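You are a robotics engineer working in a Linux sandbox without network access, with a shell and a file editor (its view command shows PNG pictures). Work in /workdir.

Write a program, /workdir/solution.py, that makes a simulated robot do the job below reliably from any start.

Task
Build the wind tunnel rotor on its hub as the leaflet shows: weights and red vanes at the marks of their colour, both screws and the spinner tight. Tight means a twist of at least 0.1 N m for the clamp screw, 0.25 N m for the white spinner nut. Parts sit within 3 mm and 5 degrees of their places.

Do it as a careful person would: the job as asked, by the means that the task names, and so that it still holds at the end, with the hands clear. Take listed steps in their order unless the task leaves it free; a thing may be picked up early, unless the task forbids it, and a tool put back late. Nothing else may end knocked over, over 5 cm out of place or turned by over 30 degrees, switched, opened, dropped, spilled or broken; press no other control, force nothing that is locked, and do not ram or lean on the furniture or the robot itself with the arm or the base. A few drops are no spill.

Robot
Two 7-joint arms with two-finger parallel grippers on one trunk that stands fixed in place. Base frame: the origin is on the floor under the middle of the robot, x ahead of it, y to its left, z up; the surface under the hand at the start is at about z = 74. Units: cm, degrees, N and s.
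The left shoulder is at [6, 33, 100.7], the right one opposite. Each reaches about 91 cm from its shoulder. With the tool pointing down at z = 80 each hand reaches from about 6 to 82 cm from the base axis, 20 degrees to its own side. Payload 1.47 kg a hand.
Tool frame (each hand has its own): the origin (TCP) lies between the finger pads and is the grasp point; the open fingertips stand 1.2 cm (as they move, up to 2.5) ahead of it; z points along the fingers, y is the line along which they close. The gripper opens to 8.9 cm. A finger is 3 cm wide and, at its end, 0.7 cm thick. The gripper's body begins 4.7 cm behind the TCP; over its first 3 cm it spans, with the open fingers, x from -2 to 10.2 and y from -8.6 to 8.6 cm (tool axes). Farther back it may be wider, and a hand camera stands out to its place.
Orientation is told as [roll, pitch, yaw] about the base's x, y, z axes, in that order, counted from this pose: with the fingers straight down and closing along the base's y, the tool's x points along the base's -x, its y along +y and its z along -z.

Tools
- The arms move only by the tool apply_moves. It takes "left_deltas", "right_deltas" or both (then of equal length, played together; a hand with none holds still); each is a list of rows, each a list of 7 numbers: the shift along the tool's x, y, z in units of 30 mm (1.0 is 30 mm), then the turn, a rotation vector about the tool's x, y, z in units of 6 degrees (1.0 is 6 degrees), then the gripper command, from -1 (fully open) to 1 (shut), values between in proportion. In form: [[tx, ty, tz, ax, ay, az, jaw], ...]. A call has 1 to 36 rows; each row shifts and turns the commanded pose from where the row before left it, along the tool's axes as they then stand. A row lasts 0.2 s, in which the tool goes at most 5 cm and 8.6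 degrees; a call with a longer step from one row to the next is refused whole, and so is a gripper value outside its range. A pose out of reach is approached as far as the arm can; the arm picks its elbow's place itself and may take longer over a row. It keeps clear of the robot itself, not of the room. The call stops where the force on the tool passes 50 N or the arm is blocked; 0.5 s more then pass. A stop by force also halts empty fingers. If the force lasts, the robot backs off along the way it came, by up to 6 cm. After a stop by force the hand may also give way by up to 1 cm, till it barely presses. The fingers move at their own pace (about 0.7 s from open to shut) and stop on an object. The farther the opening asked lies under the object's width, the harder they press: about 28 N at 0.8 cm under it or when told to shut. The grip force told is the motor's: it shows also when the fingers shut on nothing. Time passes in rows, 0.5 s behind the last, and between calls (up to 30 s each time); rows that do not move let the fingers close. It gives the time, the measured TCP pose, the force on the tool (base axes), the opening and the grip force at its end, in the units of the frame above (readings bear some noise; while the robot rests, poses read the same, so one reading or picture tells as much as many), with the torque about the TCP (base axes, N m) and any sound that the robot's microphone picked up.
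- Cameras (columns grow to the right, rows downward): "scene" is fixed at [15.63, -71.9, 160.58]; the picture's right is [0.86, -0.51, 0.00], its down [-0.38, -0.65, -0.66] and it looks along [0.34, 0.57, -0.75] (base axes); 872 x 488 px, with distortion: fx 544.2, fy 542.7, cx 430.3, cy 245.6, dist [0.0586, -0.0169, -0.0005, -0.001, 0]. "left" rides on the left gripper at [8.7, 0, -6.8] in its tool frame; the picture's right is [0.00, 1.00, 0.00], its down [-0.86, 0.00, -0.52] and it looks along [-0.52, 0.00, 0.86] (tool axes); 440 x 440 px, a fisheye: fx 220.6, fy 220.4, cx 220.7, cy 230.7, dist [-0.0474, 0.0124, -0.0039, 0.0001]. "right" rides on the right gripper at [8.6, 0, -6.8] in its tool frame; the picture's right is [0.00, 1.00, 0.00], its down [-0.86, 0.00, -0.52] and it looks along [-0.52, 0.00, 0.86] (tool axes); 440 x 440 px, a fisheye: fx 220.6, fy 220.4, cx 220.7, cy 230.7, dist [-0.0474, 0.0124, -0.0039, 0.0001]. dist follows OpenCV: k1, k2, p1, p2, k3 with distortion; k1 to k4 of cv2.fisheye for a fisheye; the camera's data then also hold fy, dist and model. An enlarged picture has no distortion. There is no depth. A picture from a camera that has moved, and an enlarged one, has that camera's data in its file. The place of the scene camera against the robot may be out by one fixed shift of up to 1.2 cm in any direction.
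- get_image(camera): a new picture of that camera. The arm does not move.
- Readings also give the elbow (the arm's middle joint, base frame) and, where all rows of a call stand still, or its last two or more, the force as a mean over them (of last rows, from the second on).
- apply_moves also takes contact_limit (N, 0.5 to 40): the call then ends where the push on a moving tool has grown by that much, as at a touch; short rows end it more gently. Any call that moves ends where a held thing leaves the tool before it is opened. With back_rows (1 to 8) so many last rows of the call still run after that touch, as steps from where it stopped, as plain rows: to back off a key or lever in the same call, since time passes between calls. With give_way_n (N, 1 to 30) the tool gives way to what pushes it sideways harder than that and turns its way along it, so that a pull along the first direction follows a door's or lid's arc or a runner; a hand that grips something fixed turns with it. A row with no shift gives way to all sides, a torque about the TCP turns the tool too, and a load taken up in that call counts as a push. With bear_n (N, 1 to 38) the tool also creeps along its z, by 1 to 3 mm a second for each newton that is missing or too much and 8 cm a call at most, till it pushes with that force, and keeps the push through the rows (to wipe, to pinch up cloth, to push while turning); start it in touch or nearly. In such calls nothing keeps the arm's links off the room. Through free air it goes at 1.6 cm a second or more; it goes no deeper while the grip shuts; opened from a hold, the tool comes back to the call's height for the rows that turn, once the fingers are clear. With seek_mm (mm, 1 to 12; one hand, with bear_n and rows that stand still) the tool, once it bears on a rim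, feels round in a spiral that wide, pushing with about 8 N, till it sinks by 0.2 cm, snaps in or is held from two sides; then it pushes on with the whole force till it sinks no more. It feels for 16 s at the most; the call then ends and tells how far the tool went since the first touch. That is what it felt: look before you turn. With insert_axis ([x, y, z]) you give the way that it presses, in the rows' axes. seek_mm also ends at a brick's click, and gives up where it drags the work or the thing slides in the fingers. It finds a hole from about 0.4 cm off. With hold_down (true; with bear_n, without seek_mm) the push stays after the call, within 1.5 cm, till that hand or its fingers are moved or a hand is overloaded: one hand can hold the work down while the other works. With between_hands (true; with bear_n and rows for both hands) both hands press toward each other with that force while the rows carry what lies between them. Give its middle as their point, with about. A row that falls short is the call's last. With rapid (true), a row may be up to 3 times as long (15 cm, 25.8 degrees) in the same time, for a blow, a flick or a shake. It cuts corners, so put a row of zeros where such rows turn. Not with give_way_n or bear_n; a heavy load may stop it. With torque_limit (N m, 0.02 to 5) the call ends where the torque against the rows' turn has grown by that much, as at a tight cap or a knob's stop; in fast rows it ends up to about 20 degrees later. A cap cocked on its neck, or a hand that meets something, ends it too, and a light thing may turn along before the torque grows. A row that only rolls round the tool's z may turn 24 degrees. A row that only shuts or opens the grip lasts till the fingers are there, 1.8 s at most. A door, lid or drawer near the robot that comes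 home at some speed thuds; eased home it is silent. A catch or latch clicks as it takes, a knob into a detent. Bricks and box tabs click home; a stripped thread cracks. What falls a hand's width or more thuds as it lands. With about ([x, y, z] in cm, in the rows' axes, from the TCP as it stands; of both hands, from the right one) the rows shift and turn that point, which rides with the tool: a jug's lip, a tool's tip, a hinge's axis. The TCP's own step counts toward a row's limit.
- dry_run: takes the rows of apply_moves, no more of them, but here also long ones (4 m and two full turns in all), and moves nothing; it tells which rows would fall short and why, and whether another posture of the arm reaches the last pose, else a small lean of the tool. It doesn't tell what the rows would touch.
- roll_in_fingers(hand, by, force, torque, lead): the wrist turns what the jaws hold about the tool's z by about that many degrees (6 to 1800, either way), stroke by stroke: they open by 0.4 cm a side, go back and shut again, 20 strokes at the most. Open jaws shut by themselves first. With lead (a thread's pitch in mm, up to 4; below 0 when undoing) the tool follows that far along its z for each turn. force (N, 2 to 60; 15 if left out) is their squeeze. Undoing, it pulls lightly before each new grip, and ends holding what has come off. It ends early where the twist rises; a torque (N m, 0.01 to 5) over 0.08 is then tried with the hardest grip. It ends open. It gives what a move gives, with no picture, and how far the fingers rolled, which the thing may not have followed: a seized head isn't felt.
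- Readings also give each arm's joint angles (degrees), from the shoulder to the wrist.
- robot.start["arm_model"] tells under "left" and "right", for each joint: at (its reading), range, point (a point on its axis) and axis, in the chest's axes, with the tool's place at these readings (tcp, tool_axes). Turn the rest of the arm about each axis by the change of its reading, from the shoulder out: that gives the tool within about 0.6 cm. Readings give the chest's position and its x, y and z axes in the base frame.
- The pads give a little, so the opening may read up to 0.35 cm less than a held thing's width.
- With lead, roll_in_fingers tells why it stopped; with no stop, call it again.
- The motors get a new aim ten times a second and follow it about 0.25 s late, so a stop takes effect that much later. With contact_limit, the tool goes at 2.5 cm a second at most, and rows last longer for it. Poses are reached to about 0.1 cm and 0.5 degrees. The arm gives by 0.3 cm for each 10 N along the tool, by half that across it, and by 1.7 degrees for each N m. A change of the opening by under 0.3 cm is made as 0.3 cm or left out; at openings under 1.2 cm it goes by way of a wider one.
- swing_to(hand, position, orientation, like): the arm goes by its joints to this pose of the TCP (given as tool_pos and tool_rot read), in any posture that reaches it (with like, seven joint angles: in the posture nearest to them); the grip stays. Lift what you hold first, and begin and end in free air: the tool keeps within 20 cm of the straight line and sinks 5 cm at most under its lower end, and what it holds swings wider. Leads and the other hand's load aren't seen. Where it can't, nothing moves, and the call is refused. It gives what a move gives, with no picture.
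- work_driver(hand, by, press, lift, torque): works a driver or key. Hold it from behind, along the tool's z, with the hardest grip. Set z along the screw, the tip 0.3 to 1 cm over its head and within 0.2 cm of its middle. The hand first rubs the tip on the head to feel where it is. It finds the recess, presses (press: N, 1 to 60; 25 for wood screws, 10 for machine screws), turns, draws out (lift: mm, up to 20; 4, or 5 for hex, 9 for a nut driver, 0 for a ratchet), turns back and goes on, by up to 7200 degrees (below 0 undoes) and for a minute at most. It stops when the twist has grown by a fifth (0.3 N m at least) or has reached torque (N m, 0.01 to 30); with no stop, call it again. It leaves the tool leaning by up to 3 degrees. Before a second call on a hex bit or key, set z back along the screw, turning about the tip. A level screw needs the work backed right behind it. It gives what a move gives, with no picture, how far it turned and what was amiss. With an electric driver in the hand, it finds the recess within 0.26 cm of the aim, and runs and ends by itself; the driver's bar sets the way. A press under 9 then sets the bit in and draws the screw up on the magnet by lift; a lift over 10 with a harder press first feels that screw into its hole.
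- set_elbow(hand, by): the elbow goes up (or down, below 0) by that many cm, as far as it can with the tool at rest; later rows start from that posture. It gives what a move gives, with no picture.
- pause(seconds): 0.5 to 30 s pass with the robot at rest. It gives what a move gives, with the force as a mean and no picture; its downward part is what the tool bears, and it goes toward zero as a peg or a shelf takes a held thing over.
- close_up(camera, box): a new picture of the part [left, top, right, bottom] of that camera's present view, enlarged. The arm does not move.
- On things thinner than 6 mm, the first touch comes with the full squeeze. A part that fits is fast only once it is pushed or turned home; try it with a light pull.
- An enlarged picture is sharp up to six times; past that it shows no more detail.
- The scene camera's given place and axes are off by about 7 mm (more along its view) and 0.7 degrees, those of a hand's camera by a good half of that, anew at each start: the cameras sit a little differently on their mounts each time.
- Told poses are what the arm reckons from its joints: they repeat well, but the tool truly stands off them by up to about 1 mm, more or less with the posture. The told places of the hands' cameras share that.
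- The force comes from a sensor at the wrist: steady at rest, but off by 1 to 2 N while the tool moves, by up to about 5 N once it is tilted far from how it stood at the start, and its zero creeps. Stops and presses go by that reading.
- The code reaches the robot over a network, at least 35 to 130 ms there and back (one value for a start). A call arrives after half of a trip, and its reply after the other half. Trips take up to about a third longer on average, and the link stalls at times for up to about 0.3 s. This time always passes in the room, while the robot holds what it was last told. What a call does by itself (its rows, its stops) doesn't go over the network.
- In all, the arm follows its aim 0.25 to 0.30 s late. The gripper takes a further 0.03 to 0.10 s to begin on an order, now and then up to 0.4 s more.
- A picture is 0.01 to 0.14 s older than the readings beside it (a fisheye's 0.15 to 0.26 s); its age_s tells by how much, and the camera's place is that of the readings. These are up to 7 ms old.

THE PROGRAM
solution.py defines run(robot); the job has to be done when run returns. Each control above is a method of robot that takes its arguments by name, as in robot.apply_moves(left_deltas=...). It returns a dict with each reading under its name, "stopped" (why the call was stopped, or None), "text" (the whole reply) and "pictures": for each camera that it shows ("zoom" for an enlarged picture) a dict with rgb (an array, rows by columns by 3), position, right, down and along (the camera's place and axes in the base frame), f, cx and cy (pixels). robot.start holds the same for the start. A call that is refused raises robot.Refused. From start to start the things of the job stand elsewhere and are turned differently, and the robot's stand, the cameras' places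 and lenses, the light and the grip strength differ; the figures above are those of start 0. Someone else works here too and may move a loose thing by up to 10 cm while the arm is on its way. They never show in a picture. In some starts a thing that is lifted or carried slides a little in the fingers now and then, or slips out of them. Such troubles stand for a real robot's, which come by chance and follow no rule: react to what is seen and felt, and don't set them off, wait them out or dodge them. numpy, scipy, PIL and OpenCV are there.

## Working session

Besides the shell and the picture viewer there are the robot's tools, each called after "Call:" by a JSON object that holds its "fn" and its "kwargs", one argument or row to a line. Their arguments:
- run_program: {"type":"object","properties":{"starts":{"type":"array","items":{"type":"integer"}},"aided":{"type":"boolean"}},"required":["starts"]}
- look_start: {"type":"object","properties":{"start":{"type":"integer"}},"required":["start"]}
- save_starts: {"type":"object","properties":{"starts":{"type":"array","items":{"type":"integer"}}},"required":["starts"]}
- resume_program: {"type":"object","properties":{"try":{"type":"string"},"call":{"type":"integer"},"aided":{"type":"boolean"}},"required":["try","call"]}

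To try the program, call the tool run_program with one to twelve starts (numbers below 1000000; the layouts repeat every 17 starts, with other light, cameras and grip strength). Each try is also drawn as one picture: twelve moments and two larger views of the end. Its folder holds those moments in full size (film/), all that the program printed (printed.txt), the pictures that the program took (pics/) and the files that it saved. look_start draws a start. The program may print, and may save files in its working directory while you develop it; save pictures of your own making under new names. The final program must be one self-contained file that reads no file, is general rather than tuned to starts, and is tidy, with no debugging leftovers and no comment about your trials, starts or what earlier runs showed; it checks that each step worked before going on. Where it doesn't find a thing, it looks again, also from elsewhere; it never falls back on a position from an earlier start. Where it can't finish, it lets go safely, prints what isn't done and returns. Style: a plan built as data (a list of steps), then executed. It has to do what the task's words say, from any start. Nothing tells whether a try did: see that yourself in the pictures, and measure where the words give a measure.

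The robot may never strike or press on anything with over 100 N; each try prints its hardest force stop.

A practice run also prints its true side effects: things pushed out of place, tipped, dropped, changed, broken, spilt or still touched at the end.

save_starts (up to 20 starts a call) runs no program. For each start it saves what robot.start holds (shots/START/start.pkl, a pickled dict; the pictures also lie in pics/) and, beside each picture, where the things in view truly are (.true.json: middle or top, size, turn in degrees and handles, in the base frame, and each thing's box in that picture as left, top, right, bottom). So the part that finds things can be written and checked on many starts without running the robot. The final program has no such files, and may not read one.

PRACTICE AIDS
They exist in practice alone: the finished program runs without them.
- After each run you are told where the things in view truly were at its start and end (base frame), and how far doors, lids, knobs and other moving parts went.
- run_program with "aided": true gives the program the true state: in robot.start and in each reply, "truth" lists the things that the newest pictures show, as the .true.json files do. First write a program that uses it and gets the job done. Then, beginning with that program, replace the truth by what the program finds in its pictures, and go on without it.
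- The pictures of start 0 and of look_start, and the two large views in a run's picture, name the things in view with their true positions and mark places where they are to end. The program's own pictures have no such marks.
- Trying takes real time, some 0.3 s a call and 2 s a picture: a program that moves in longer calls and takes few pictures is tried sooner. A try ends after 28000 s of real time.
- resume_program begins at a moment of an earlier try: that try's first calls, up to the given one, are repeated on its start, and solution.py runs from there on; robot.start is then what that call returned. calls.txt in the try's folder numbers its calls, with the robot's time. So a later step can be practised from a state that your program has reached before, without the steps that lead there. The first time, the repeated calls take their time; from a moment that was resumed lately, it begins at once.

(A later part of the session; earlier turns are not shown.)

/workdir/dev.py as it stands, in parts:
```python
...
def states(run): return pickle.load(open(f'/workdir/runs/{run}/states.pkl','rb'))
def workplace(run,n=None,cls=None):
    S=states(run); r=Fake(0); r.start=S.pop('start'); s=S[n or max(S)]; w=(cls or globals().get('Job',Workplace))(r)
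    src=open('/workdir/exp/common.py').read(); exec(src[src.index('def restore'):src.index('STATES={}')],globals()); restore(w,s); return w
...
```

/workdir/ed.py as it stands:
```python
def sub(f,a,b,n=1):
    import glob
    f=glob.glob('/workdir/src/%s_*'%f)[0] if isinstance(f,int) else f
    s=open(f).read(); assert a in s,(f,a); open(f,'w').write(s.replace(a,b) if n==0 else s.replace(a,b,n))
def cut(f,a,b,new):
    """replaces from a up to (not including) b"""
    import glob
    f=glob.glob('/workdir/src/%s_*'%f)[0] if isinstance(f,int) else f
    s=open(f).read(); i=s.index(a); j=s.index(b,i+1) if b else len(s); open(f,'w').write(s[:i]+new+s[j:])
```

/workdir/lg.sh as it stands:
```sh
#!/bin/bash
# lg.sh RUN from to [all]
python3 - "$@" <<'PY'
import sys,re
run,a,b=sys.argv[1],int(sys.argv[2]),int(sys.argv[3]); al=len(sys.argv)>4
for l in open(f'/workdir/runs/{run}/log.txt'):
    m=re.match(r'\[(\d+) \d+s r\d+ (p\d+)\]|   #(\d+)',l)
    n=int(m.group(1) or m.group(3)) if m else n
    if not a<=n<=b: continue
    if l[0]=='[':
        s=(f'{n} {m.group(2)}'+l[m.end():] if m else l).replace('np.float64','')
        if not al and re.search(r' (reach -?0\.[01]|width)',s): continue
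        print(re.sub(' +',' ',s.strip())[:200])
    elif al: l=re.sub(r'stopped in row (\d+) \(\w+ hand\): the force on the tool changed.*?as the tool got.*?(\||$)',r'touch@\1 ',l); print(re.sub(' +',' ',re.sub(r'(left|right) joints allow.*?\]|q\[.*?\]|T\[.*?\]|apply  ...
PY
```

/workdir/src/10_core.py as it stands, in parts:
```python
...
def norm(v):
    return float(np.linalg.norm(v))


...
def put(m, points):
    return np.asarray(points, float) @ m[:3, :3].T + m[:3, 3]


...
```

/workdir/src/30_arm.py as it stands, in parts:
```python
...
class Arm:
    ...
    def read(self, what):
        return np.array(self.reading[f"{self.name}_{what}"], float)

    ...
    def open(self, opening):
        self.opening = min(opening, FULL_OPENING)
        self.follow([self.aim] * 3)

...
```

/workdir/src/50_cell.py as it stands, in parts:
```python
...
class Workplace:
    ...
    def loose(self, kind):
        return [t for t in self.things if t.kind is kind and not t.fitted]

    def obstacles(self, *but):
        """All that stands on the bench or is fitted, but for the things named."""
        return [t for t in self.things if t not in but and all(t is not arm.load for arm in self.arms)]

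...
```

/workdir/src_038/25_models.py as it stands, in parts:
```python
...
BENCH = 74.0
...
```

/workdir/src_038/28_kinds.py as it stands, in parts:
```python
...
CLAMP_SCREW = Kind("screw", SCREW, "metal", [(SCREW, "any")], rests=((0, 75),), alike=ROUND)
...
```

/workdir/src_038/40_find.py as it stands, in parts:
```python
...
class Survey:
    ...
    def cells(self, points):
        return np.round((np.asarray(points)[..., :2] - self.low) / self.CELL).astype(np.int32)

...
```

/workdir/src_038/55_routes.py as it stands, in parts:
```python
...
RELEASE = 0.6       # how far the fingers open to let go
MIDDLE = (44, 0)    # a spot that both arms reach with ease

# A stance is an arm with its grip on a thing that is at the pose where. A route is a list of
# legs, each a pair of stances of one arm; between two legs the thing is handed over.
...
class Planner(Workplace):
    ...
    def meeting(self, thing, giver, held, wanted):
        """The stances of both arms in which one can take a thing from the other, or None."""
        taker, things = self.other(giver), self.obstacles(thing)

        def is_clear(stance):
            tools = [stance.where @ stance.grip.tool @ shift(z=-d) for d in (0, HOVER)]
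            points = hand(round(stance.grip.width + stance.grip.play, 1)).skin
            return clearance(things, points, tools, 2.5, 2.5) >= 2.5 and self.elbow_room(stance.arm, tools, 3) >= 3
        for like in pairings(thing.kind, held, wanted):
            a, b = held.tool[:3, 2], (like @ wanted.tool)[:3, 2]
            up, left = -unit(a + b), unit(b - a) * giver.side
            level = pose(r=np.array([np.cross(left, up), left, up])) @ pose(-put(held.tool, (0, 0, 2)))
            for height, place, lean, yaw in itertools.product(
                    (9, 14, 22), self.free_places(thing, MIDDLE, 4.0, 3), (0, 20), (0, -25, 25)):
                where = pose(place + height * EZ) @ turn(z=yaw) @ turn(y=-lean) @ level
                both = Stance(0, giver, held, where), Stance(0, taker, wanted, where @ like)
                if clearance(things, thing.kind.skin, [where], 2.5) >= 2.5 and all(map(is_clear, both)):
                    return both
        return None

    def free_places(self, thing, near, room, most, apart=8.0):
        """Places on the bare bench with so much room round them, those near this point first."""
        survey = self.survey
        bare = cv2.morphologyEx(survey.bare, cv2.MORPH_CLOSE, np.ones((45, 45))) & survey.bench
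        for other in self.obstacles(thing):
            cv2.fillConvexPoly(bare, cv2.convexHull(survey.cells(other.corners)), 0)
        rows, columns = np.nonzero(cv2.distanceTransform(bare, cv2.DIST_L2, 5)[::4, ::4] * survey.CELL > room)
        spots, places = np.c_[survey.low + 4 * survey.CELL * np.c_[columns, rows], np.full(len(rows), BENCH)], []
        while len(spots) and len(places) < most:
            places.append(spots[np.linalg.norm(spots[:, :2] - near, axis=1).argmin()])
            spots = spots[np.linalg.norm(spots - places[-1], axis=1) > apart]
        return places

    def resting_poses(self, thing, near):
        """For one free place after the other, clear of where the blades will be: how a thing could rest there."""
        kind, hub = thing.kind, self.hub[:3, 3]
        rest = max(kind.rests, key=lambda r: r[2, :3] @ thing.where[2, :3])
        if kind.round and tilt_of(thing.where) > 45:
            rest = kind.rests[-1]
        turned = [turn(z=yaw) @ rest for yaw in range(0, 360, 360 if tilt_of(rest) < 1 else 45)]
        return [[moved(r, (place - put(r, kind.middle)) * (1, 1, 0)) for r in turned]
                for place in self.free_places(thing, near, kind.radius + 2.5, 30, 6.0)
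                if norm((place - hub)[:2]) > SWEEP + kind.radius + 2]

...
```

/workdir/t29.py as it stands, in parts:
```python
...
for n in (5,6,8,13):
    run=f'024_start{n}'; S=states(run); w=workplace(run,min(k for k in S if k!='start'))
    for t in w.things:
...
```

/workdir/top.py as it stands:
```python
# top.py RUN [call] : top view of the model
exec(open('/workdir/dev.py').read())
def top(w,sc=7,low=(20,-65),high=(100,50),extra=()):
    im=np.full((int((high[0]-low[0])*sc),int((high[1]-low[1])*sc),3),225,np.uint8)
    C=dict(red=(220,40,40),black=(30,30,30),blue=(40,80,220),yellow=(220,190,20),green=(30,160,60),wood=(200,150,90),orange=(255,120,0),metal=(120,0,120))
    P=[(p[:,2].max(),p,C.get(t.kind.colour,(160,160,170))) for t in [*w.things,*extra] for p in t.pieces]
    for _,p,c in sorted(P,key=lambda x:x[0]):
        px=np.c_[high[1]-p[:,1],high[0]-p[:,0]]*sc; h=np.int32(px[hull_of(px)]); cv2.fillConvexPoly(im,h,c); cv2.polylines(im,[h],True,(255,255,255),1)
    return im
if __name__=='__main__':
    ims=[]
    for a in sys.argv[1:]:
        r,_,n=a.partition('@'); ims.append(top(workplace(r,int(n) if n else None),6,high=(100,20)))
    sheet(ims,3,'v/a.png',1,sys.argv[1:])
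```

```bash
cd /workdir && ./lg.sh 041_start92 640 672 a | cut -c1-210; ./lg.sh 041_start100 708 760 a | cut -c1-200
```

```text
641 p137 handover [0.22 0.12 0.12] [-0.1 -0.9 -0.01] 0.93
 #642 r 17 contact_limit: 4.0 p[36.13 0.48 91.92] r[-1.1 -44.7 90.5] F[0.5 -0.2 -0.3] w2.09 g0.0 
642 p137 reach 0.07 [ 0.06 0.03 -0.07]
 #643 r 3 p[36.13 0.48 91.92] r[-1.2 -44.7 90.5] F[0.4 -0.2 -0.4] w1.04 g27.9 
643 p137 width 1.04 1.08
 #644 l 3 p[36.01 4.42 89.37] r[0.4 45.1 90.3] F[-0.6 -1.3 1.9] w1.08 g0.1 
 #645 l 6 p[36.03 9.75 94.7] r[0.3 45.1 90.4] F[-0.8 -1.1 1.9] w1.08 g0.1 
 #646 l 18 p[33.11 44.89 113.95] r[0.1 0.2 -160.2] F[0.1 -1.4 0.0] w1.08 g0.1 
 #647 r 14 p[48.61 -2.67 88.21] r[0.0 -15.0 76.0] F[0.2 -0.2 -0.3] w1.04 g27.9 
648 p138 load [0.03 0.03 0.05] 0.00 0.98
 #649 r 2 p[48.73 -2.57 86.6] r[0.1 -15.1 75.9] F[0.3 0.0 -0.2] w1.04 g28.4 
 #650 r 2 p[48.74 -2.56 86.62] r[0.0 -15.1 76.0] F[0.4 0.0 -0.4] w1.04 g27.9 
 #651 r 14 contact_limit: 2.5 p[48.75 -2.56 85.9] r[0.0 -15.0 76.0] F[0.1 0.0 -0.3] w1.04 g28.0 touch@10 touch@10
651 p138 insert screw 0.17 [ 0.1 0. -0.3] [ 0.06 -0.02]
 #652 r 6 contact_limit: 6 p[48.65 -2.57 86.71] r[0.0 -15.1 76.0] F[0.3 -0.1 -0.3] w1.04 g28.0 
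 #653 r 2 p[48.78 -2.48 86.62] r[0.0 -15.1 76.0] F[0.2 -0.1 -0.2] w1.04 g27.8 
 #654 r 2 p[48.87 -2.55 86.61] r[0.0 -15.1 76.0] F[0.2 -0.1 -0.4] w1.04 g28.3 
 #655 r 14 contact_limit: 2.5 p[48.74 -2.57 85.91] r[0.0 -15.0 75.9] F[-0.3 0.2 -0.3] w1.04 g27.9 touch@9 touch@9
655 p138 insert screw 0.18 [-0.3 0.2 -0.3] [ 0.05 -0.03]
 #656 r 6 contact_limit: 6 p[48.87 -2.61 86.74] r[0.0 -15.1 76.0] F[0.2 -0.1 -0.3] w1.04 g27.7 
 #657 r 2 p[48.86 -2.39 86.58] r[0.0 -15.1 76.0] F[0.3 -0.3 -0.1] w1.04 g28.3 
 #658 r 2 p[48.84 -2.37 86.71] r[0.0 -15.1 76.0] F[0.4 -0.3 -0.2] w1.04 g27.8 
 #659 r 2 p[48.79 -2.48 86.6] r[0.0 -15.1 76.0] F[0.4 -0.1 -0.2] w1.04 g27.6 
 #660 r 2 p[48.75 -2.36 86.63] r[-0.4 -14.5 76.1] F[0.4 -0.1 -0.3] w1.04 g28.2 
 #661 r 14 contact_limit: 2.5 p[48.72 -2.65 86.16] r[-0.3 -13.5 75.8] F[0.2 0.8 2.0] w0.0 g21.2 touch@8 touch@8
661 p138 TROUBLE fit screw 1 the screw slipped out of the right hand
 #662 r 6 p[48.52 -3.31 88.59] r[-0.4 -13.5 75.8] F[0.5 0.2 -0.2] w0.0 g22.9 stopped in row 3 (right hand): the held thing left the tool; the commanded pose is now the measured one | stopped in row 3 (right han
662 p138 STEP fit screw 1
 #663 r 24 p[33.0 -45.03 113.94] r[0.2 0.0 159.8] F[0.4 -0.1 -0.3] w8.89 g0.1 
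 #664 r 22 p[50.74 1.62 89.47] r[29.3 7.3 112.0] F[0.1 -0.5 -0.5] w8.89 g0.0 
 #665 r 1 p[50.76 1.59 89.51] r[29.2 7.3 112.1] F[0.1 -0.7 -0.4] w8.89 g0.1 
 #667 r 6 p[44.38 3.0 89.97] r[0.0 15.3 125.5] F[0.3 0.0 -0.3] w8.89 g0.0 
 #668 r 1 p[44.41 3.0 89.97] r[0.1 15.2 125.5] F[0.4 0.0 -0.3] w8.89 g0.0 
 #670 r 32 p[49.01 -5.53 90.57] r[14.5 -3.9 -40.4] F[0.5 0.1 -0.3] w8.89 g0.0 
 #671 r 1 p[49.02 -5.53 90.6] r[14.6 -3.9 -40.4] F[0.5 -0.1 -0.1] w8.89 g0.2 
672 p141 examined screw [48.65 -2.87 83.12] [-0.04 0.16 -0.48] 0.00 0.91
672 p141 STEP fit screw 2
672 p141 route screw [45.82 23.86 75.87] [('right', 1.08, 2.6)]
 #708 l 5 p[57.18 -7.99 97.23] r[-0.1 0.3 -90.9] F[-0.5 0.6 0.2] w3.04 g0.0 
708 p138 STEP start the spinner on its thread
708 p138 route spinner [ 51.87 -57.22 76.8 ] [('right', 5.35, 0.5)]
 #709 l 24 p[32.99 45.05 113.8] r[0.3 0.1 -160.0] F[-0.6 0.8 0.3] w3.04 g0.1 
 #710 r 17 p[51.87 -57.2 84.02] r[0.1 0.0 29.2] F[0.4 -0.1 0.1] w6.75 g0.0 
711 p139 sight spinner [-0.13 0.04] 0.64 0.71
 #712 r 17 contact_limit: 4.0 p[51.72 -57.13 76.53] r[0.1 0.0 28.8] F[0.3 -0.1 0.5] w6.75 g0.0 
712 p139 reach 0.00 [-0.01 0.06 -0. ]
713 p140 sight spinner [ 0.08 -0.04] 1.50 0.85
 #714 r 3 p[51.73 -57.13 76.56] r[0.1 -0.1 28.8] F[0.2 -0.4 0.5] w5.39 g28.0 
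714 p140 width 5.39 5.35
 #715 r 5 contact_limit: 25 p[51.69 -57.14 78.12] r[0.1 -0.1 28.8] F[0.1 -0.6 -0.3] w5.39 g27.2 
 #716 r 36 p[51.75 -55.81 90.31] r[-0.1 -0.1 36.7] F[0.2 -0.4 0.4] w0.0 g5.9 stopped in row 10 (right hand): the held thing left the tool; the commanded pose is now the measured one | heard: thud | st
716 p140 TROUBLE start the spinner on its thread the spinner slipped out of the right hand
716 p140 STEP start the spinner on its thread
 #717 r 17 p[49.63 -58.79 89.98] r[-14.6 -3.8 138.9] F[-0.2 -0.3 0.3] w8.89 g0.0 
 #718 r 1 p[49.63 -58.8 89.97] r[-14.6 -3.8 138.8] F[-0.2 -0.3 0.2] w8.89 g0.1 
 #720 r 5 p[44.68 -52.7 90.0] r[0.0 14.9 153.6] F[0.2 -0.5 0.9] w8.89 g0.1 
 #721 r 1 p[44.7 -52.71 90.0] r[0.0 14.8 153.6] F[0.2 -0.7 0.7] w8.89 g0.1 
 #723 r 16 p[48.94 -54.68 90.19] r[13.1 -7.4 -87.4] F[0.1 -0.5 1.0] w8.89 g0.1 
 #724 r 1 p[48.93 -54.68 90.19] r[13.2 -7.4 -87.5] F[0.0 -0.5 1.1] w8.89 g0.0 
725 p143 examined spinner [ 51.74 -55.81 77.08] [-0.56 -3.26 -0.28] 0.00 0.83
 #726 r 27 p[51.63 -61.97 88.44] r[0.1 0.2 105.0] F[0.2 -0.5 0.5] w8.89 g0.0 
 #727 r 1 p[51.62 -61.96 88.44] r[0.1 0.2 105.0] F[0.3 -0.4 0.5] w8.89 g0.1 
 #729 r 10 p[48.92 -51.74 89.74] r[-0.2 14.8 105.1] F[0.4 -0.7 0.9] w8.89 g0.1 
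 #730 r 1 p[48.94 -51.73 89.78] r[-0.3 14.8 105.1] F[0.4 -0.6 0.9] w8.89 g0.2 
 #732 r 26 p[48.43 -57.78 89.86] r[13.2 -7.5 -91.0] F[0.2 -0.5 0.7] w8.89 g0.0 
 #733 r 1 p[48.43 -57.78 89.87] r[13.2 -7.5 -91.0] F[0.1 -0.6 0.9] w8.89 g0.0 
734 p146 examined spinner [ 51.19 -59.08 76.8 ] [0. 0.04 0. ] 0.00 0.89
734 p146 route spinner [ 51.19 -59.04 76.8 ] [('right', 5.35, 3.5)]
 #735 r 4 p[51.21 -58.98 84.01] r[0.1 0.0 -87.8] F[0.1 -0.2 0.3] w6.79 g0.0 
736 p147 sight spinner [0.03 0. ] 0.13 0.89
 #737 r 16 contact_limit: 4.0 p[51.18 -59.05 76.5] r[0.2 0.0 -87.8] F[0.2 -0.4 0.5] w6.79 g0.1 
737 p147 reach -0.03 [-0.01 -0.03 0.03]
738 p148 sight spinner [ 0. -0.01] 1.02 0.80
 #739 r 3 p[51.17 -59.03 76.51] r[-0.3 0.2 -87.9] F[-0.1 -0.2 0.5] w5.39 g27.8 
739 p148 width 5.39 5.35
 #740 r 5 contact_limit: 25 p[51.14 -59.01 77.99] r[-0.3 0.2 -87.9] F[0.3 -0.5 -0.6] w5.39 g28.3 
 #741 r 36 p[51.91 -53.57 94.1] r[-0.3 0.0 -81.8] F[0.4 -0.5 0.7] w0.0 g21.6 stopped in row 14 (right hand): the held thing left the tool; the commanded pose is now the measured one | heard: thud | st
741 p148 TROUBLE start the spinner on its thread the spinner slipped out of the right hand
741 p148 STEP start the spinner on its thread
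 #742 r 36 p[51.09 -50.49 96.04] r[-9.9 8.2 58.5] F[0.2 -0.8 0.7] w8.89 g0.0 
 #743 r 11 p[51.02 -49.93 89.81] r[-15.1 0.1 20.9] F[0.4 -0.7 0.8] w8.89 g0.0 
 #744 r 1 p[51.02 -49.93 89.84] r[-15.1 0.0 20.9] F[0.4 -0.7 0.8] w8.89 g0.0 
 #746 r 18 p[53.71 -46.29 89.98] r[3.8 14.4 81.2] F[0.4 -0.7 0.6] w8.89 g0.1 
 #747 r 1 p[53.72 -46.29 90.01] r[3.8 14.4 81.2] F[0.5 -0.6 0.4] w8.89 g0.0 
 #749 r 10 p[51.3 -53.48 90.42] r[0.1 0.0 140.9] F[0.3 -0.4 0.4] w8.89 g0.0 
 #750 r 1 p[51.3 -53.48 90.41] r[0.1 0.0 140.8] F[0.4 -0.3 0.2] w8.89 g0.0 
751 p151 examined spinner [ 51.91 -53.56 77. ] [-3.08 -3.57 -0.2 ] 0.00 0.77
 #752 r 28 p[48.27 -53.39 89.59] r[-14.7 0.1 15.7] F[0.4 -0.6 0.9] w8.89 g0.1 
 #753 r 1 p[48.29 -53.39 89.63] r[-14.7 0.0 15.7] F[0.5 -0.5 0.8] w8.89 g0.0 
 #755 r 3 p[52.69 -55.81 91.22] r[-0.2 0.3 15.4] F[0.2 -0.5 0.2] w8.89 g0.0 
 #756 r 1 p[52.71 -55.79 91.22] r[-0.2 0.2 15.4] F[0.4 -0.2 0.3] w8.89 g0.1 
 #758 r 32 p[51.53 -58.07 88.51] r[-0.1 0.2 165.7] F[0.1 -0.4 0.3] w8.89 g0.1 
 #759 r 1 p[51.52 -58.07 88.51] r[-0.1 0.3 165.7] F[0.1 -0.5 0.3] w8.89 g0.0 
760 p154 examined spinner [ 48.83 -57.13 76.8 ] [0.09 0.03 0. ] 0.00 0.85
760 p154 route spinner [ 48.92 -57.1 76.8 ] [('right', 5.35, (6.4))]
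```

```bash
cd /workdir && cat mock.py; cat mm.sh; sed -n '/def restore/,/STATES={}/p' exp/common.py; cat ed.py
```

```text
# kinematic mock of the whole job: mock.py N[:seed] ...
exec(open('t11.py').read().split("if __name")[0]); exec(open('top.py').read().split("if __name")[0].split('\n',2)[2])
LOG=[]
import warnings; warnings.simplefilter('ignore')
def trace(*a):
    if a[0] in('STEP','TROUBLE','no clear way','route','HIT'): LOG.append(a)
class Mock:
    class Refused(Exception): pass
    def __init__(s,w): s.w=w; s.R=dict(w.arms[0].reading); s.cmd={a.name:a.pose for a in w.arms}; s.rows=0; s.calls=0; s.high=[]; s.worst=9; s.parks=0
    def set(s,a,p,q):
        s.cmd[a.name]=p; R=s.R=dict(s.R,stopped=None,text='twist torque asked for'); n=a.name
        R[n+'_tool_pos']=p[:3,3]; R[n+'_tool_rot']=Rotation.from_matrix(p[:3,:3]@DOWN).as_euler('xyz',degrees=True); R[n+'_joint angles']=q; return R
    def apply_moves(s,left_deltas=None,right_deltas=None,**o):
        a=s.w.arms[left_deltas is None]; rows=left_deltas or right_deltas; p=s.cmd[a.name]; path=[]; s.calls+=1; s.rows+=len(rows)
        for r in rows:
            assert norm(r[:3])*3<5 and norm(r[3:6])*6<8.6,r
            p=p@pose(np.array(r[:3])*3,rotm(np.array(r[3:6])*6)); path.append(p)
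        Q=list(a.chain.track(a.joints,path)); q=Q[-1]; things=s.w.obstacles()+s.w.other(a).bulk
        c=clearance(things,FOREARM.skin,map(a.chain.forearm,Q),5); s.worst=min(s.worst,c)
        if c<0: trace('HIT','forearm',c)
        if any((x<a.chain.limits[:,0]-13).any() or (x>a.chain.limits[:,1]+13).any() for x in Q): trace('HIT','limit',np.max(Q,0).round(),np.min(Q,0).round())
        if gap(a.chain.forward(q)[0],p)[0]>1: trace('HIT','short',p[:3,3])
        if not o and len(rows)>5:
            c=clearance(things,a.skin,path[1:-2])
            if c<0: trace('HIT','hand',round(c,2),path[0][:3,3].round(),p[:3,3].round())
        if a.load and a.load.kind.radius<2.4: s.high+=[put(x@inv(a.grip.tool),a.load.kind.corners)[:,2].min()-74 for x in path]
        R=s.set(a,p,q); R[a.name+'_gripper_width']=max((1-r[6])/2*FULL_OPENING,a.grip.width if a.load else 0); return R
    def swing_to(s,hand,position,orientation,like): a=s.w.arms[hand=='right']; s.parks+=1; return s.set(a,a.home,np.array(like))
    def work_driver(s,hand,**k): a=s.w.arms[hand=='right']; return s.set(a,moved(a.pose,(a.hub[2,3]+BIT_HOME-a.load.where[2,3])*EZ),a.joints)
    def roll_in_fingers(s,hand,**k): a=s.w.arms[hand=='right']; R=s.set(a,a.pose,a.joints); R[hand+'_gripper_width']=6.2; return R
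def close_up(arm,points,border=0):
    v=type('V',(),{})(); v.tool=v.pose=arm.pose; v.eye=put(arm.pose,arm.camera[:3,3]); return v
Arm.close_up=close_up
def fit(views,features,guess,*a,**k): return guess,.9
def sink(arm,h,gently=0): arm.feel(at_height(arm.aim,h),step=.3); return 0.
Arm.sink=sink
_feel=Arm.feel
Arm.feel=lambda a,g,force=4.,*r,**k:.8 if force==6 else _feel(a,g,force,*r,**k)
def close_on(s,arm,thing,grip): arm.load,arm.grip=thing,grip; arm.open(0)
Handler.close_on=close_on
def set_down(s,arm,where):
    goal=where@arm.grip.tool; s.travel(arm,moved(goal,4*EZ)); arm.feel(goal); s.let_go(arm); LOG.append(('aside',))
Handler.set_down=set_down
def examine(s,kind,place,*a):
    if len(s.look_round(place,15+1.7*kind.radius,kind.radius+2.5))<2: trace('HIT','no views',kind.name,place)
def make_sure(s,t,*a): s.things.remove(t); examine(s,t.kind,t.middle); s.things.append(Thing(t.kind,t.where,1,True)); return s.things[-1]
Workplace.make_sure=make_sure
Workplace.take_stock=lambda s:None
def aim_driver(s,arm,screw,head): s.travel(arm,moved(head,2.5*EZ)@arm.grip.tool); s.check_load(arm); arm.move(moved(head,.7*EZ)@arm.grip.tool)
Job.aim_driver=aim_driver
_cl=Handler.check_load; RNG=np.random.default_rng(0)
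Handler.check_load=lambda s,arm,t=False:_cl(s,arm,RNG.random()<.2)
def shuffle(w,rng,amount,hub=1):
    """moves the big things a little and scatters the loose parts"""
    held={id(t):[p for p in w.things if SLOTS.get(p.kind,(0,))[0] is t.kind and any(gap(t.where@s,p.where)[0]<.6 for s in SLOTS[p.kind][1])] for t in w.things}
    inside=sum(held.values(),[])
    for t in w.things*2:
        for _ in range(0 if t in inside else 30):
            c=pose(t.middle); big=not SPARE_GRIPS.get(t.kind)
            m=pose(ray(rng.uniform(0,360),rng.uniform(0,amount*(.4 if big else 1))))@c@turn(z=rng.uniform(-1,1)*(8 if big and not(hub and t.kind is HUB) else 180))@inv(c)
            G=[t]+held[id(t)]; O=[o for o in w.things if o not in G]; p=put(m,t.middle)
            if (big or 29<p[0] and min(norm((p-a.chain.shoulder)[:2]) for a in w.arms)<80) and all(clearance(O,g.kind.skin,[m@g.where],floor=0)>.4 and clearance([Thing(g.kind,m@g.where)],np.vstack([carried(x.where,x.kind.skin) for x in O if x.kind.radius<4]),[np.eye(4)],floor=0)>.4 for g in G):
                for g in G: g.where=m@g.where
                break
def job(n,seed=0):
    w=cell(n); rng=np.random.default_rng(seed*17+n)
    for k,c in STOCK:
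        for _ in range(c-len(w.loose(k))): w.things.append(Thing(k,pose(w.free_places(None,(45,20),5,1)[0]-74*EZ)@k.rests[0]))
    if 0<seed<100: shuffle(w,rng,7)
    if seed>=1000:
        h=w.things[0].where; yaw=wrap(heading(h[:3,0])-22.5,180)
        while True:
            th=rng.uniform(-15,15); m=pose(ray(th+rng.uniform(-29,-1),rng.uniform(47,62)))@turn(z=th-yaw)@pose(-h[:3,3]*(1,1,0))
            if all(26<(p:=put(m,t.middle))[0] and min(norm((p-a.chain.shoulder)[:2]) for a in w.arms)<81 for t in w.things if t.kind in GRIPS): break
        for t in w.things: t.where=m@t.where
        S=w.survey; A=np.c_[m[:2,:2],(m[:2,:2]@S.low+m[:2,3]-S.low)/S.CELL]
        S.bare,S.bench=(cv2.warpAffine(x,A,x.shape[::-1],flags=cv2.INTER_NEAREST) for x in (S.bare,S.bench))
        if seed%2: shuffle(w,rng,7,0)
    elif seed>=100:
        for k in (NUT,DRIVER)[:seed//100]:
            t=w.loose(k)[0]; p=t.middle if k is NUT else w.free_places(t,t.middle[:2],12.5,1)[0]; r=turn(z=rng.uniform(0,360))@k.rests[0]; t.where=moved(r,(p-put(r,k.middle))*(1,1,0))
    for a in w.arms: w.hub=a.hub=w.things[0].where
    for t in w.things: t.sure=tilt_of(t.where)<1 and t.kind not in(CLAMP,DRIVER)
    r=Mock(w)
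    for a in w.arms: a.robot=r
    return w,r
def play(a):
    n,_,seed=a.partition(':'); w,r=job(int(n),int(seed or 0)); LOG.clear(); T=time.time()
    w.unfold(); plan=make_plan(w.hub,[0,1]); 
    with contextlib.redirect_stdout(None): execute(r,w,plan)
    step=''; out=[]
    for l in LOG:
        if l[0]=='STEP': step=l[1][4:]
        elif l[0] not in('route','aside'): out.append(f"{step}: "+' '.join(('%.2f'%x if isinstance(x,float) else str(x)) for x in l[2 if l[0]=='TROUBLE' else 0:]))
    left=[s.name for s in plan if not s.check(w,s.kind,s.seat)]
    print(a,'FAIL '+left[0] if left else 'ok','%ds'%(time.time()-T),'calls',r.calls,'rows',r.rows,'swings',r.parks,'aside',LOG.count(('aside',)),'forearm %.1f'%r.worst,'high',np.percentile(r.high,[50,90]).round(),*['\n    %s x%d'%x for x in list(Counter(out).items())[:5]],flush=True)
    if left: cv2.imwrite('v/m_%s.png'%a.replace(':','_'),top(w,4,(20,-85),(105,55))[:,:,::-1])
    return w
if __name__=='__main__':
    for a in sys.argv[1:]: play(a)
#!/bin/bash
# runs the mock on two cores
printf '%s\n' "$@" | OMP_NUM_THREADS=1 OPENBLAS_NUM_THREADS=1 xargs -P2 -n1 python3 mock.py 2>&1 | cut -c1-200 | awk "!s[\$0]++" | head -60
def restore(w,s):
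    w.things=[]
    for k,p,f,q,u,t in s['things']: w.things.append(Thing(KINDS[k],p,q,u)); w.things[-1].fitted=f; w.things[-1].tight=t
    for a,d in zip(w.arms,s['arms']):
        a.__dict__.update(d); a.grip=a.grip and Grip(*a.grip); a.load=None if d['load'] is None else w.things[d['load']]
    w.rounds=s['rounds']; w.hub=s['hub']; w.blue_holes=s['blue']
    if s['survey']:
        w.survey=Survey.__new__(Survey); w.survey.low=s['survey'][0]; w.survey.bare,w.survey.bench=(cv2.imdecode(x,0) for x in s['survey'][1:])
STATES={}
def sub(f,a,b,n=1):
    import glob
    f=glob.glob('/workdir/src/%s_*'%f)[0] if isinstance(f,int) else f
    s=open(f).read(); assert a in s,(f,a); open(f,'w').write(s.replace(a,b) if n==0 else s.replace(a,b,n))
def cut(f,a,b,new):
    """replaces from a up to (not including) b"""
    import glob
    f=glob.glob('/workdir/src/%s_*'%f)[0] if isinstance(f,int) else f
    s=open(f).read(); i=s.index(a); j=s.index(b,i+1) if b else len(s); open(f,'w').write(s[:i]+new+s[j:])
```

```bash
cd /workdir && export OMP_NUM_THREADS=1 && cp -r src src_041 && cat top.py && cat > t77.py <<'E'
exec(open('dev.py').read()); exec(open('top.py').read().split("if __name")[0].split('\n',2)[2])
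ims=[]
for n in range(87,104):
    run=('038' if n<92 else '041')+f'_start{n}'
    S=states(run); ks=sorted(k for k in S if k!='start')
    w=workplace(run,ks[0]); s=w.survey
    edge=cv2.distanceTransform(s.bench,cv2.DIST_L2,5)*s.CELL
    e=lambda p: round(float(edge.T[tuple(s.cells(p))]))
    P=w.free_places(None,MIDDLE,4.0,3); t=w.loose(CLAMP_SCREW)[0]
    Q=[put(p[0],t.kind.middle) for p in w.resting_poses(t,MIDDLE)[:3]]
    print(n%17,'hub',w.hub[:2,3].round(),e(w.hub[:3,3]),'meet',[(*p[:2].round().astype(int).tolist(),e(p)) for p in P],'rest',[(*p[:2].round().astype(int).tolist(),e(p)) for p in Q])
E
python3 t77.py
```

```text
# top.py RUN [call] : top view of the model
exec(open('/workdir/dev.py').read())
def top(w,sc=7,low=(20,-65),high=(100,50),extra=()):
    im=np.full((int((high[0]-low[0])*sc),int((high[1]-low[1])*sc),3),225,np.uint8)
    C=dict(red=(220,40,40),black=(30,30,30),blue=(40,80,220),yellow=(220,190,20),green=(30,160,60),wood=(200,150,90),orange=(255,120,0),metal=(120,0,120))
    P=[(p[:,2].max(),p,C.get(t.kind.colour,(160,160,170))) for t in [*w.things,*extra] for p in t.pieces]
    for _,p,c in sorted(P,key=lambda x:x[0]):
        px=np.c_[high[1]-p[:,1],high[0]-p[:,0]]*sc; h=np.int32(px[hull_of(px)]); cv2.fillConvexPoly(im,h,c); cv2.polylines(im,[h],True,(255,255,255),1)
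    return im
if __name__=='__main__':
    ims=[]
    for a in sys.argv[1:]:
        r,_,n=a.partition('@'); ims.append(top(workplace(r,int(n) if n else None),6,high=(100,20)))
    sheet(ims,3,'v/a.png',1,sys.argv[1:])
2 hub [57.  7.] 21 meet [(44, 0, 7), (43, -8, 5), (40, 7, 4)] rest [(42, -6, 4), (46, -11, 8), (38, 15, 4)]
3 hub [ 51. -16.] 21 meet [(44, 0, 16), (44, 12, 18), (33, -6, 4)] rest [(38, 1, 10), (44, 10, 18), (33, -5, 5)]
4 hub [ 50. -10.] 21 meet [(42, 2, 13), (50, 3, 21), (37, -5, 8)] rest [(37, 6, 8), (54, 10, 25), (50, 15, 21)]
5 hub [ 60. -13.] 21 meet [(44, 2, 5), (45, -6, 6), (52, 3, 13)] rest [(44, 0, 5), (43, 6, 4), (47, 11, 8)]
6 hub [ 60. -11.] 21 meet [(44, -2, 4), (50, 4, 10), (45, -10, 6)] rest [(49, 6, 9), (48, 12, 8), (59, 9, 19)]
7 hub [49. -6.] 21 meet [(36, 0, 9), (36, -9, 8), (36, 10, 10)] rest [(39, 11, 14), (32, 11, 7), (37, 17, 12)]
8 hub [ 53. -27.] 21 meet [(44, 0, 7), (50, -6, 14), (40, -9, 5)] rest [(44, 0, 7), (43, -6, 7), (43, 6, 4)]
9 hub [ 49. -11.] 21 meet [(42, 0, 15), (35, -4, 7), (37, 7, 11)] rest [(33, 3, 6), (37, 11, 11), (53, 15, 28)]
10 hub [ 50. -12.] 21 meet [(43, 0, 13), (51, 1, 21), (35, -1, 5)] rest [(49, 13, 18), (50, 19, 18), (68, 0, 31)]
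11 hub [47. -6.] 21 meet [(44, 7, 17), (36, 2, 9), (52, 6, 25)] rest [(45, 15, 17), (58, 10, 31), (31, 12, 3)]
12 hub [ 52. -28.] 21 meet [(40, -6, 5), (51, -10, 16), (57, -4, 21)] rest [(41, 4, 4), (40, -5, 4), (56, -3, 20)]
13 hub [56. -9.] 21 meet [(44, 0, 10), (43, -8, 8), (51, 4, 18)] rest [(38, -1, 4), (43, 6, 10), (50, 14, 19)]
14 hub [ 49. -19.] 21 meet [(50, 1, 17), (35, -4, 4), (52, -7, 21)] rest [(49, 1, 16), (35, -1, 3), (51, 7, 17)]
15 hub [57. -8.] 21 meet [(44, -1, 9), (50, 5, 15), (43, -9, 7)] rest [(39, 4, 4), (50, 23, 18), (42, -24, 4)]
16 hub [51. -2.] 21 meet [(38, 0, 8), (44, 10, 15), (34, 12, 5)] rest [(33, 12, 4), (47, 23, 19), (68, 12, 31)]
0 hub [54. -6.] 21 meet [(42, 2, 11), (41, -6, 8), (49, 6, 19)] rest [(35, 5, 5), (47, 16, 19), (43, 21, 16)]
1 hub [ 56. -16.] 21 meet [(44, 0, 12), (43, -8, 10), (51, -4, 18)] rest [(44, 0, 12), (48, 5, 17), (37, -5, 4)]
```

```bash
cd /workdir && export OMP_NUM_THREADS=1 && cat > /tmp/e.py <<'E'
from ed import *
cut(55,'    def free_places','    def resting_poses','''    def free_places(self, thing, near, room, most, apart=8.0):
        """Places on the bare bench with so much room round them, those near this point and off the edge first."""
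        survey = self.survey
        bare = cv2.morphologyEx(survey.bare, cv2.MORPH_CLOSE, np.ones((45, 45))) & survey.bench
        for other in self.obstacles(thing):
            cv2.fillConvexPoly(bare, cv2.convexHull(survey.cells(other.corners)), 0)
        free, inside = (cv2.distanceTransform(m, cv2.DIST_L2, 5)[::4, ::4] * survey.CELL for m in (bare, survey.bench))
        rows, columns = np.nonzero(free > room)
        spots, places = np.c_[survey.low + 4 * survey.CELL * np.c_[columns, rows], np.full(len(rows), BENCH)], []
        cost = np.linalg.norm(spots[:, :2] - near, axis=1) + 2.5 * np.maximum(EDGE_MARGIN - inside[rows, columns], 0)
        spots = spots[np.argsort(cost)]
        while len(spots) and len(places) < most:
            places.append(spots[0])
            spots = spots[np.linalg.norm(spots - spots[0], axis=1) > apart]
        return places

''')
sub(55,"MIDDLE = (44, 0)    # a spot that both arms reach with ease\n","MIDDLE = (44, 0)    # a spot that both arms reach with ease\nEDGE_MARGIN = 15    # how far from the bench's edge parts are best laid down or handed over\n")
sub(55,"self.free_places(thing, MIDDLE, 4.0, 3)","self.free_places(thing, MIDDLE, 4.0, 5)")
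E
PYTHONPATH=. python3 /tmp/e.py && sed -i 's/MIDDLE,4.0,3)/MIDDLE,4.0,5)/' t77.py && python3 t77.py
```

```text
2 hub [57.  7.] 21 meet [(60, -6, 22), (45, 1, 8), (49, 18, 15), (44, 9, 9), (68, -7, 30)] rest [(48, -12, 10), (70, -9, 28), (55, 27, 22)]
3 hub [ 51. -16.] 21 meet [(44, 0, 16), (44, 12, 18), (61, -5, 33), (50, 18, 25), (43, 22, 18)] rest [(44, 10, 18), (45, 16, 20), (38, 1, 10)]
4 hub [ 50. -10.] 21 meet [(44, 3, 15), (52, 5, 23), (50, 13, 21), (58, 14, 29), (62, -11, 34)] rest [(54, 10, 25), (50, 15, 21), (58, 15, 29)]
5 hub [ 60. -13.] 21 meet [(54, 1, 15), (60, 7, 21), (48, -7, 8), (65, 15, 26), (45, 3, 6)] rest [(46, 3, 7), (65, 14, 26), (62, 20, 23)]
6 hub [ 60. -11.] 21 meet [(55, 2, 15), (61, 8, 21), (48, -2, 8), (51, 9, 11), (66, 1, 26)] rest [(61, 9, 21), (49, 7, 9), (64, 19, 24)]
7 hub [49. -6.] 21 meet [(60, 1, 33), (39, 12, 14), (45, -19, 15), (62, -7, 34), (54, -18, 24)] rest [(40, 12, 15), (53, 22, 29), (37, 18, 13)]
8 hub [ 53. -27.] 21 meet [(50, -5, 14), (51, -13, 16), (56, 13, 15), (48, 3, 10), (65, 5, 26)] rest [(51, -6, 15), (49, 0, 11), (55, 12, 15)]
9 hub [ 49. -11.] 21 meet [(42, 0, 15), (61, -5, 33), (53, 16, 28), (37, 7, 11), (62, -13, 33)] rest [(53, 15, 28), (51, 21, 26), (37, 10, 11)]
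10 hub [ 50. -12.] 21 meet [(45, 1, 15), (53, 0, 23), (49, 8, 18), (61, -1, 31), (50, 16, 18)] rest [(49, 13, 18), (50, 19, 18), (66, 1, 33)]
11 hub [47. -6.] 21 meet [(44, 7, 17), (52, 6, 25), (45, 15, 17), (60, -5, 34), (60, 7, 33)] rest [(58, 10, 31), (46, 18, 18), (57, 17, 29)]
12 hub [ 52. -28.] 21 meet [(51, -10, 16), (57, -4, 21), (58, 6, 20), (56, 15, 16), (64, 0, 27)] rest [(56, -3, 20), (57, 5, 19), (58, 11, 19)]
13 hub [56. -9.] 21 meet [(48, 2, 15), (52, 9, 20), (50, 17, 19), (43, -5, 8), (66, 2, 33)] rest [(50, 14, 19), (43, 6, 10), (49, 20, 19)]
14 hub [ 49. -19.] 21 meet [(50, 1, 17), (52, -7, 21), (52, 9, 17), (60, 8, 25), (54, 17, 17)] rest [(49, 1, 16), (51, 7, 17), (57, 6, 23)]
15 hub [57. -8.] 21 meet [(50, 3, 15), (58, 5, 23), (44, -3, 8), (66, 4, 31), (54, -21, 16)] rest [(50, 23, 18), (41, 4, 6), (71, 13, 28)]
16 hub [51. -2.] 21 meet [(44, 10, 15), (50, -15, 20), (62, 6, 33), (63, -5, 33), (58, -14, 28)] rest [(47, 23, 19), (68, 12, 31), (48, 29, 20)]
0 hub [54. -6.] 21 meet [(46, 4, 15), (50, 11, 21), (46, 18, 19), (41, -3, 9), (53, -19, 16)] rest [(45, 18, 18), (51, 20, 24), (41, 23, 15)]
1 hub [ 56. -16.] 21 meet [(47, 0, 15), (48, 8, 18), (55, 2, 24), (62, 6, 32), (43, -7, 10)] rest [(48, 6, 18), (54, 5, 23), (46, 12, 17)]
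```

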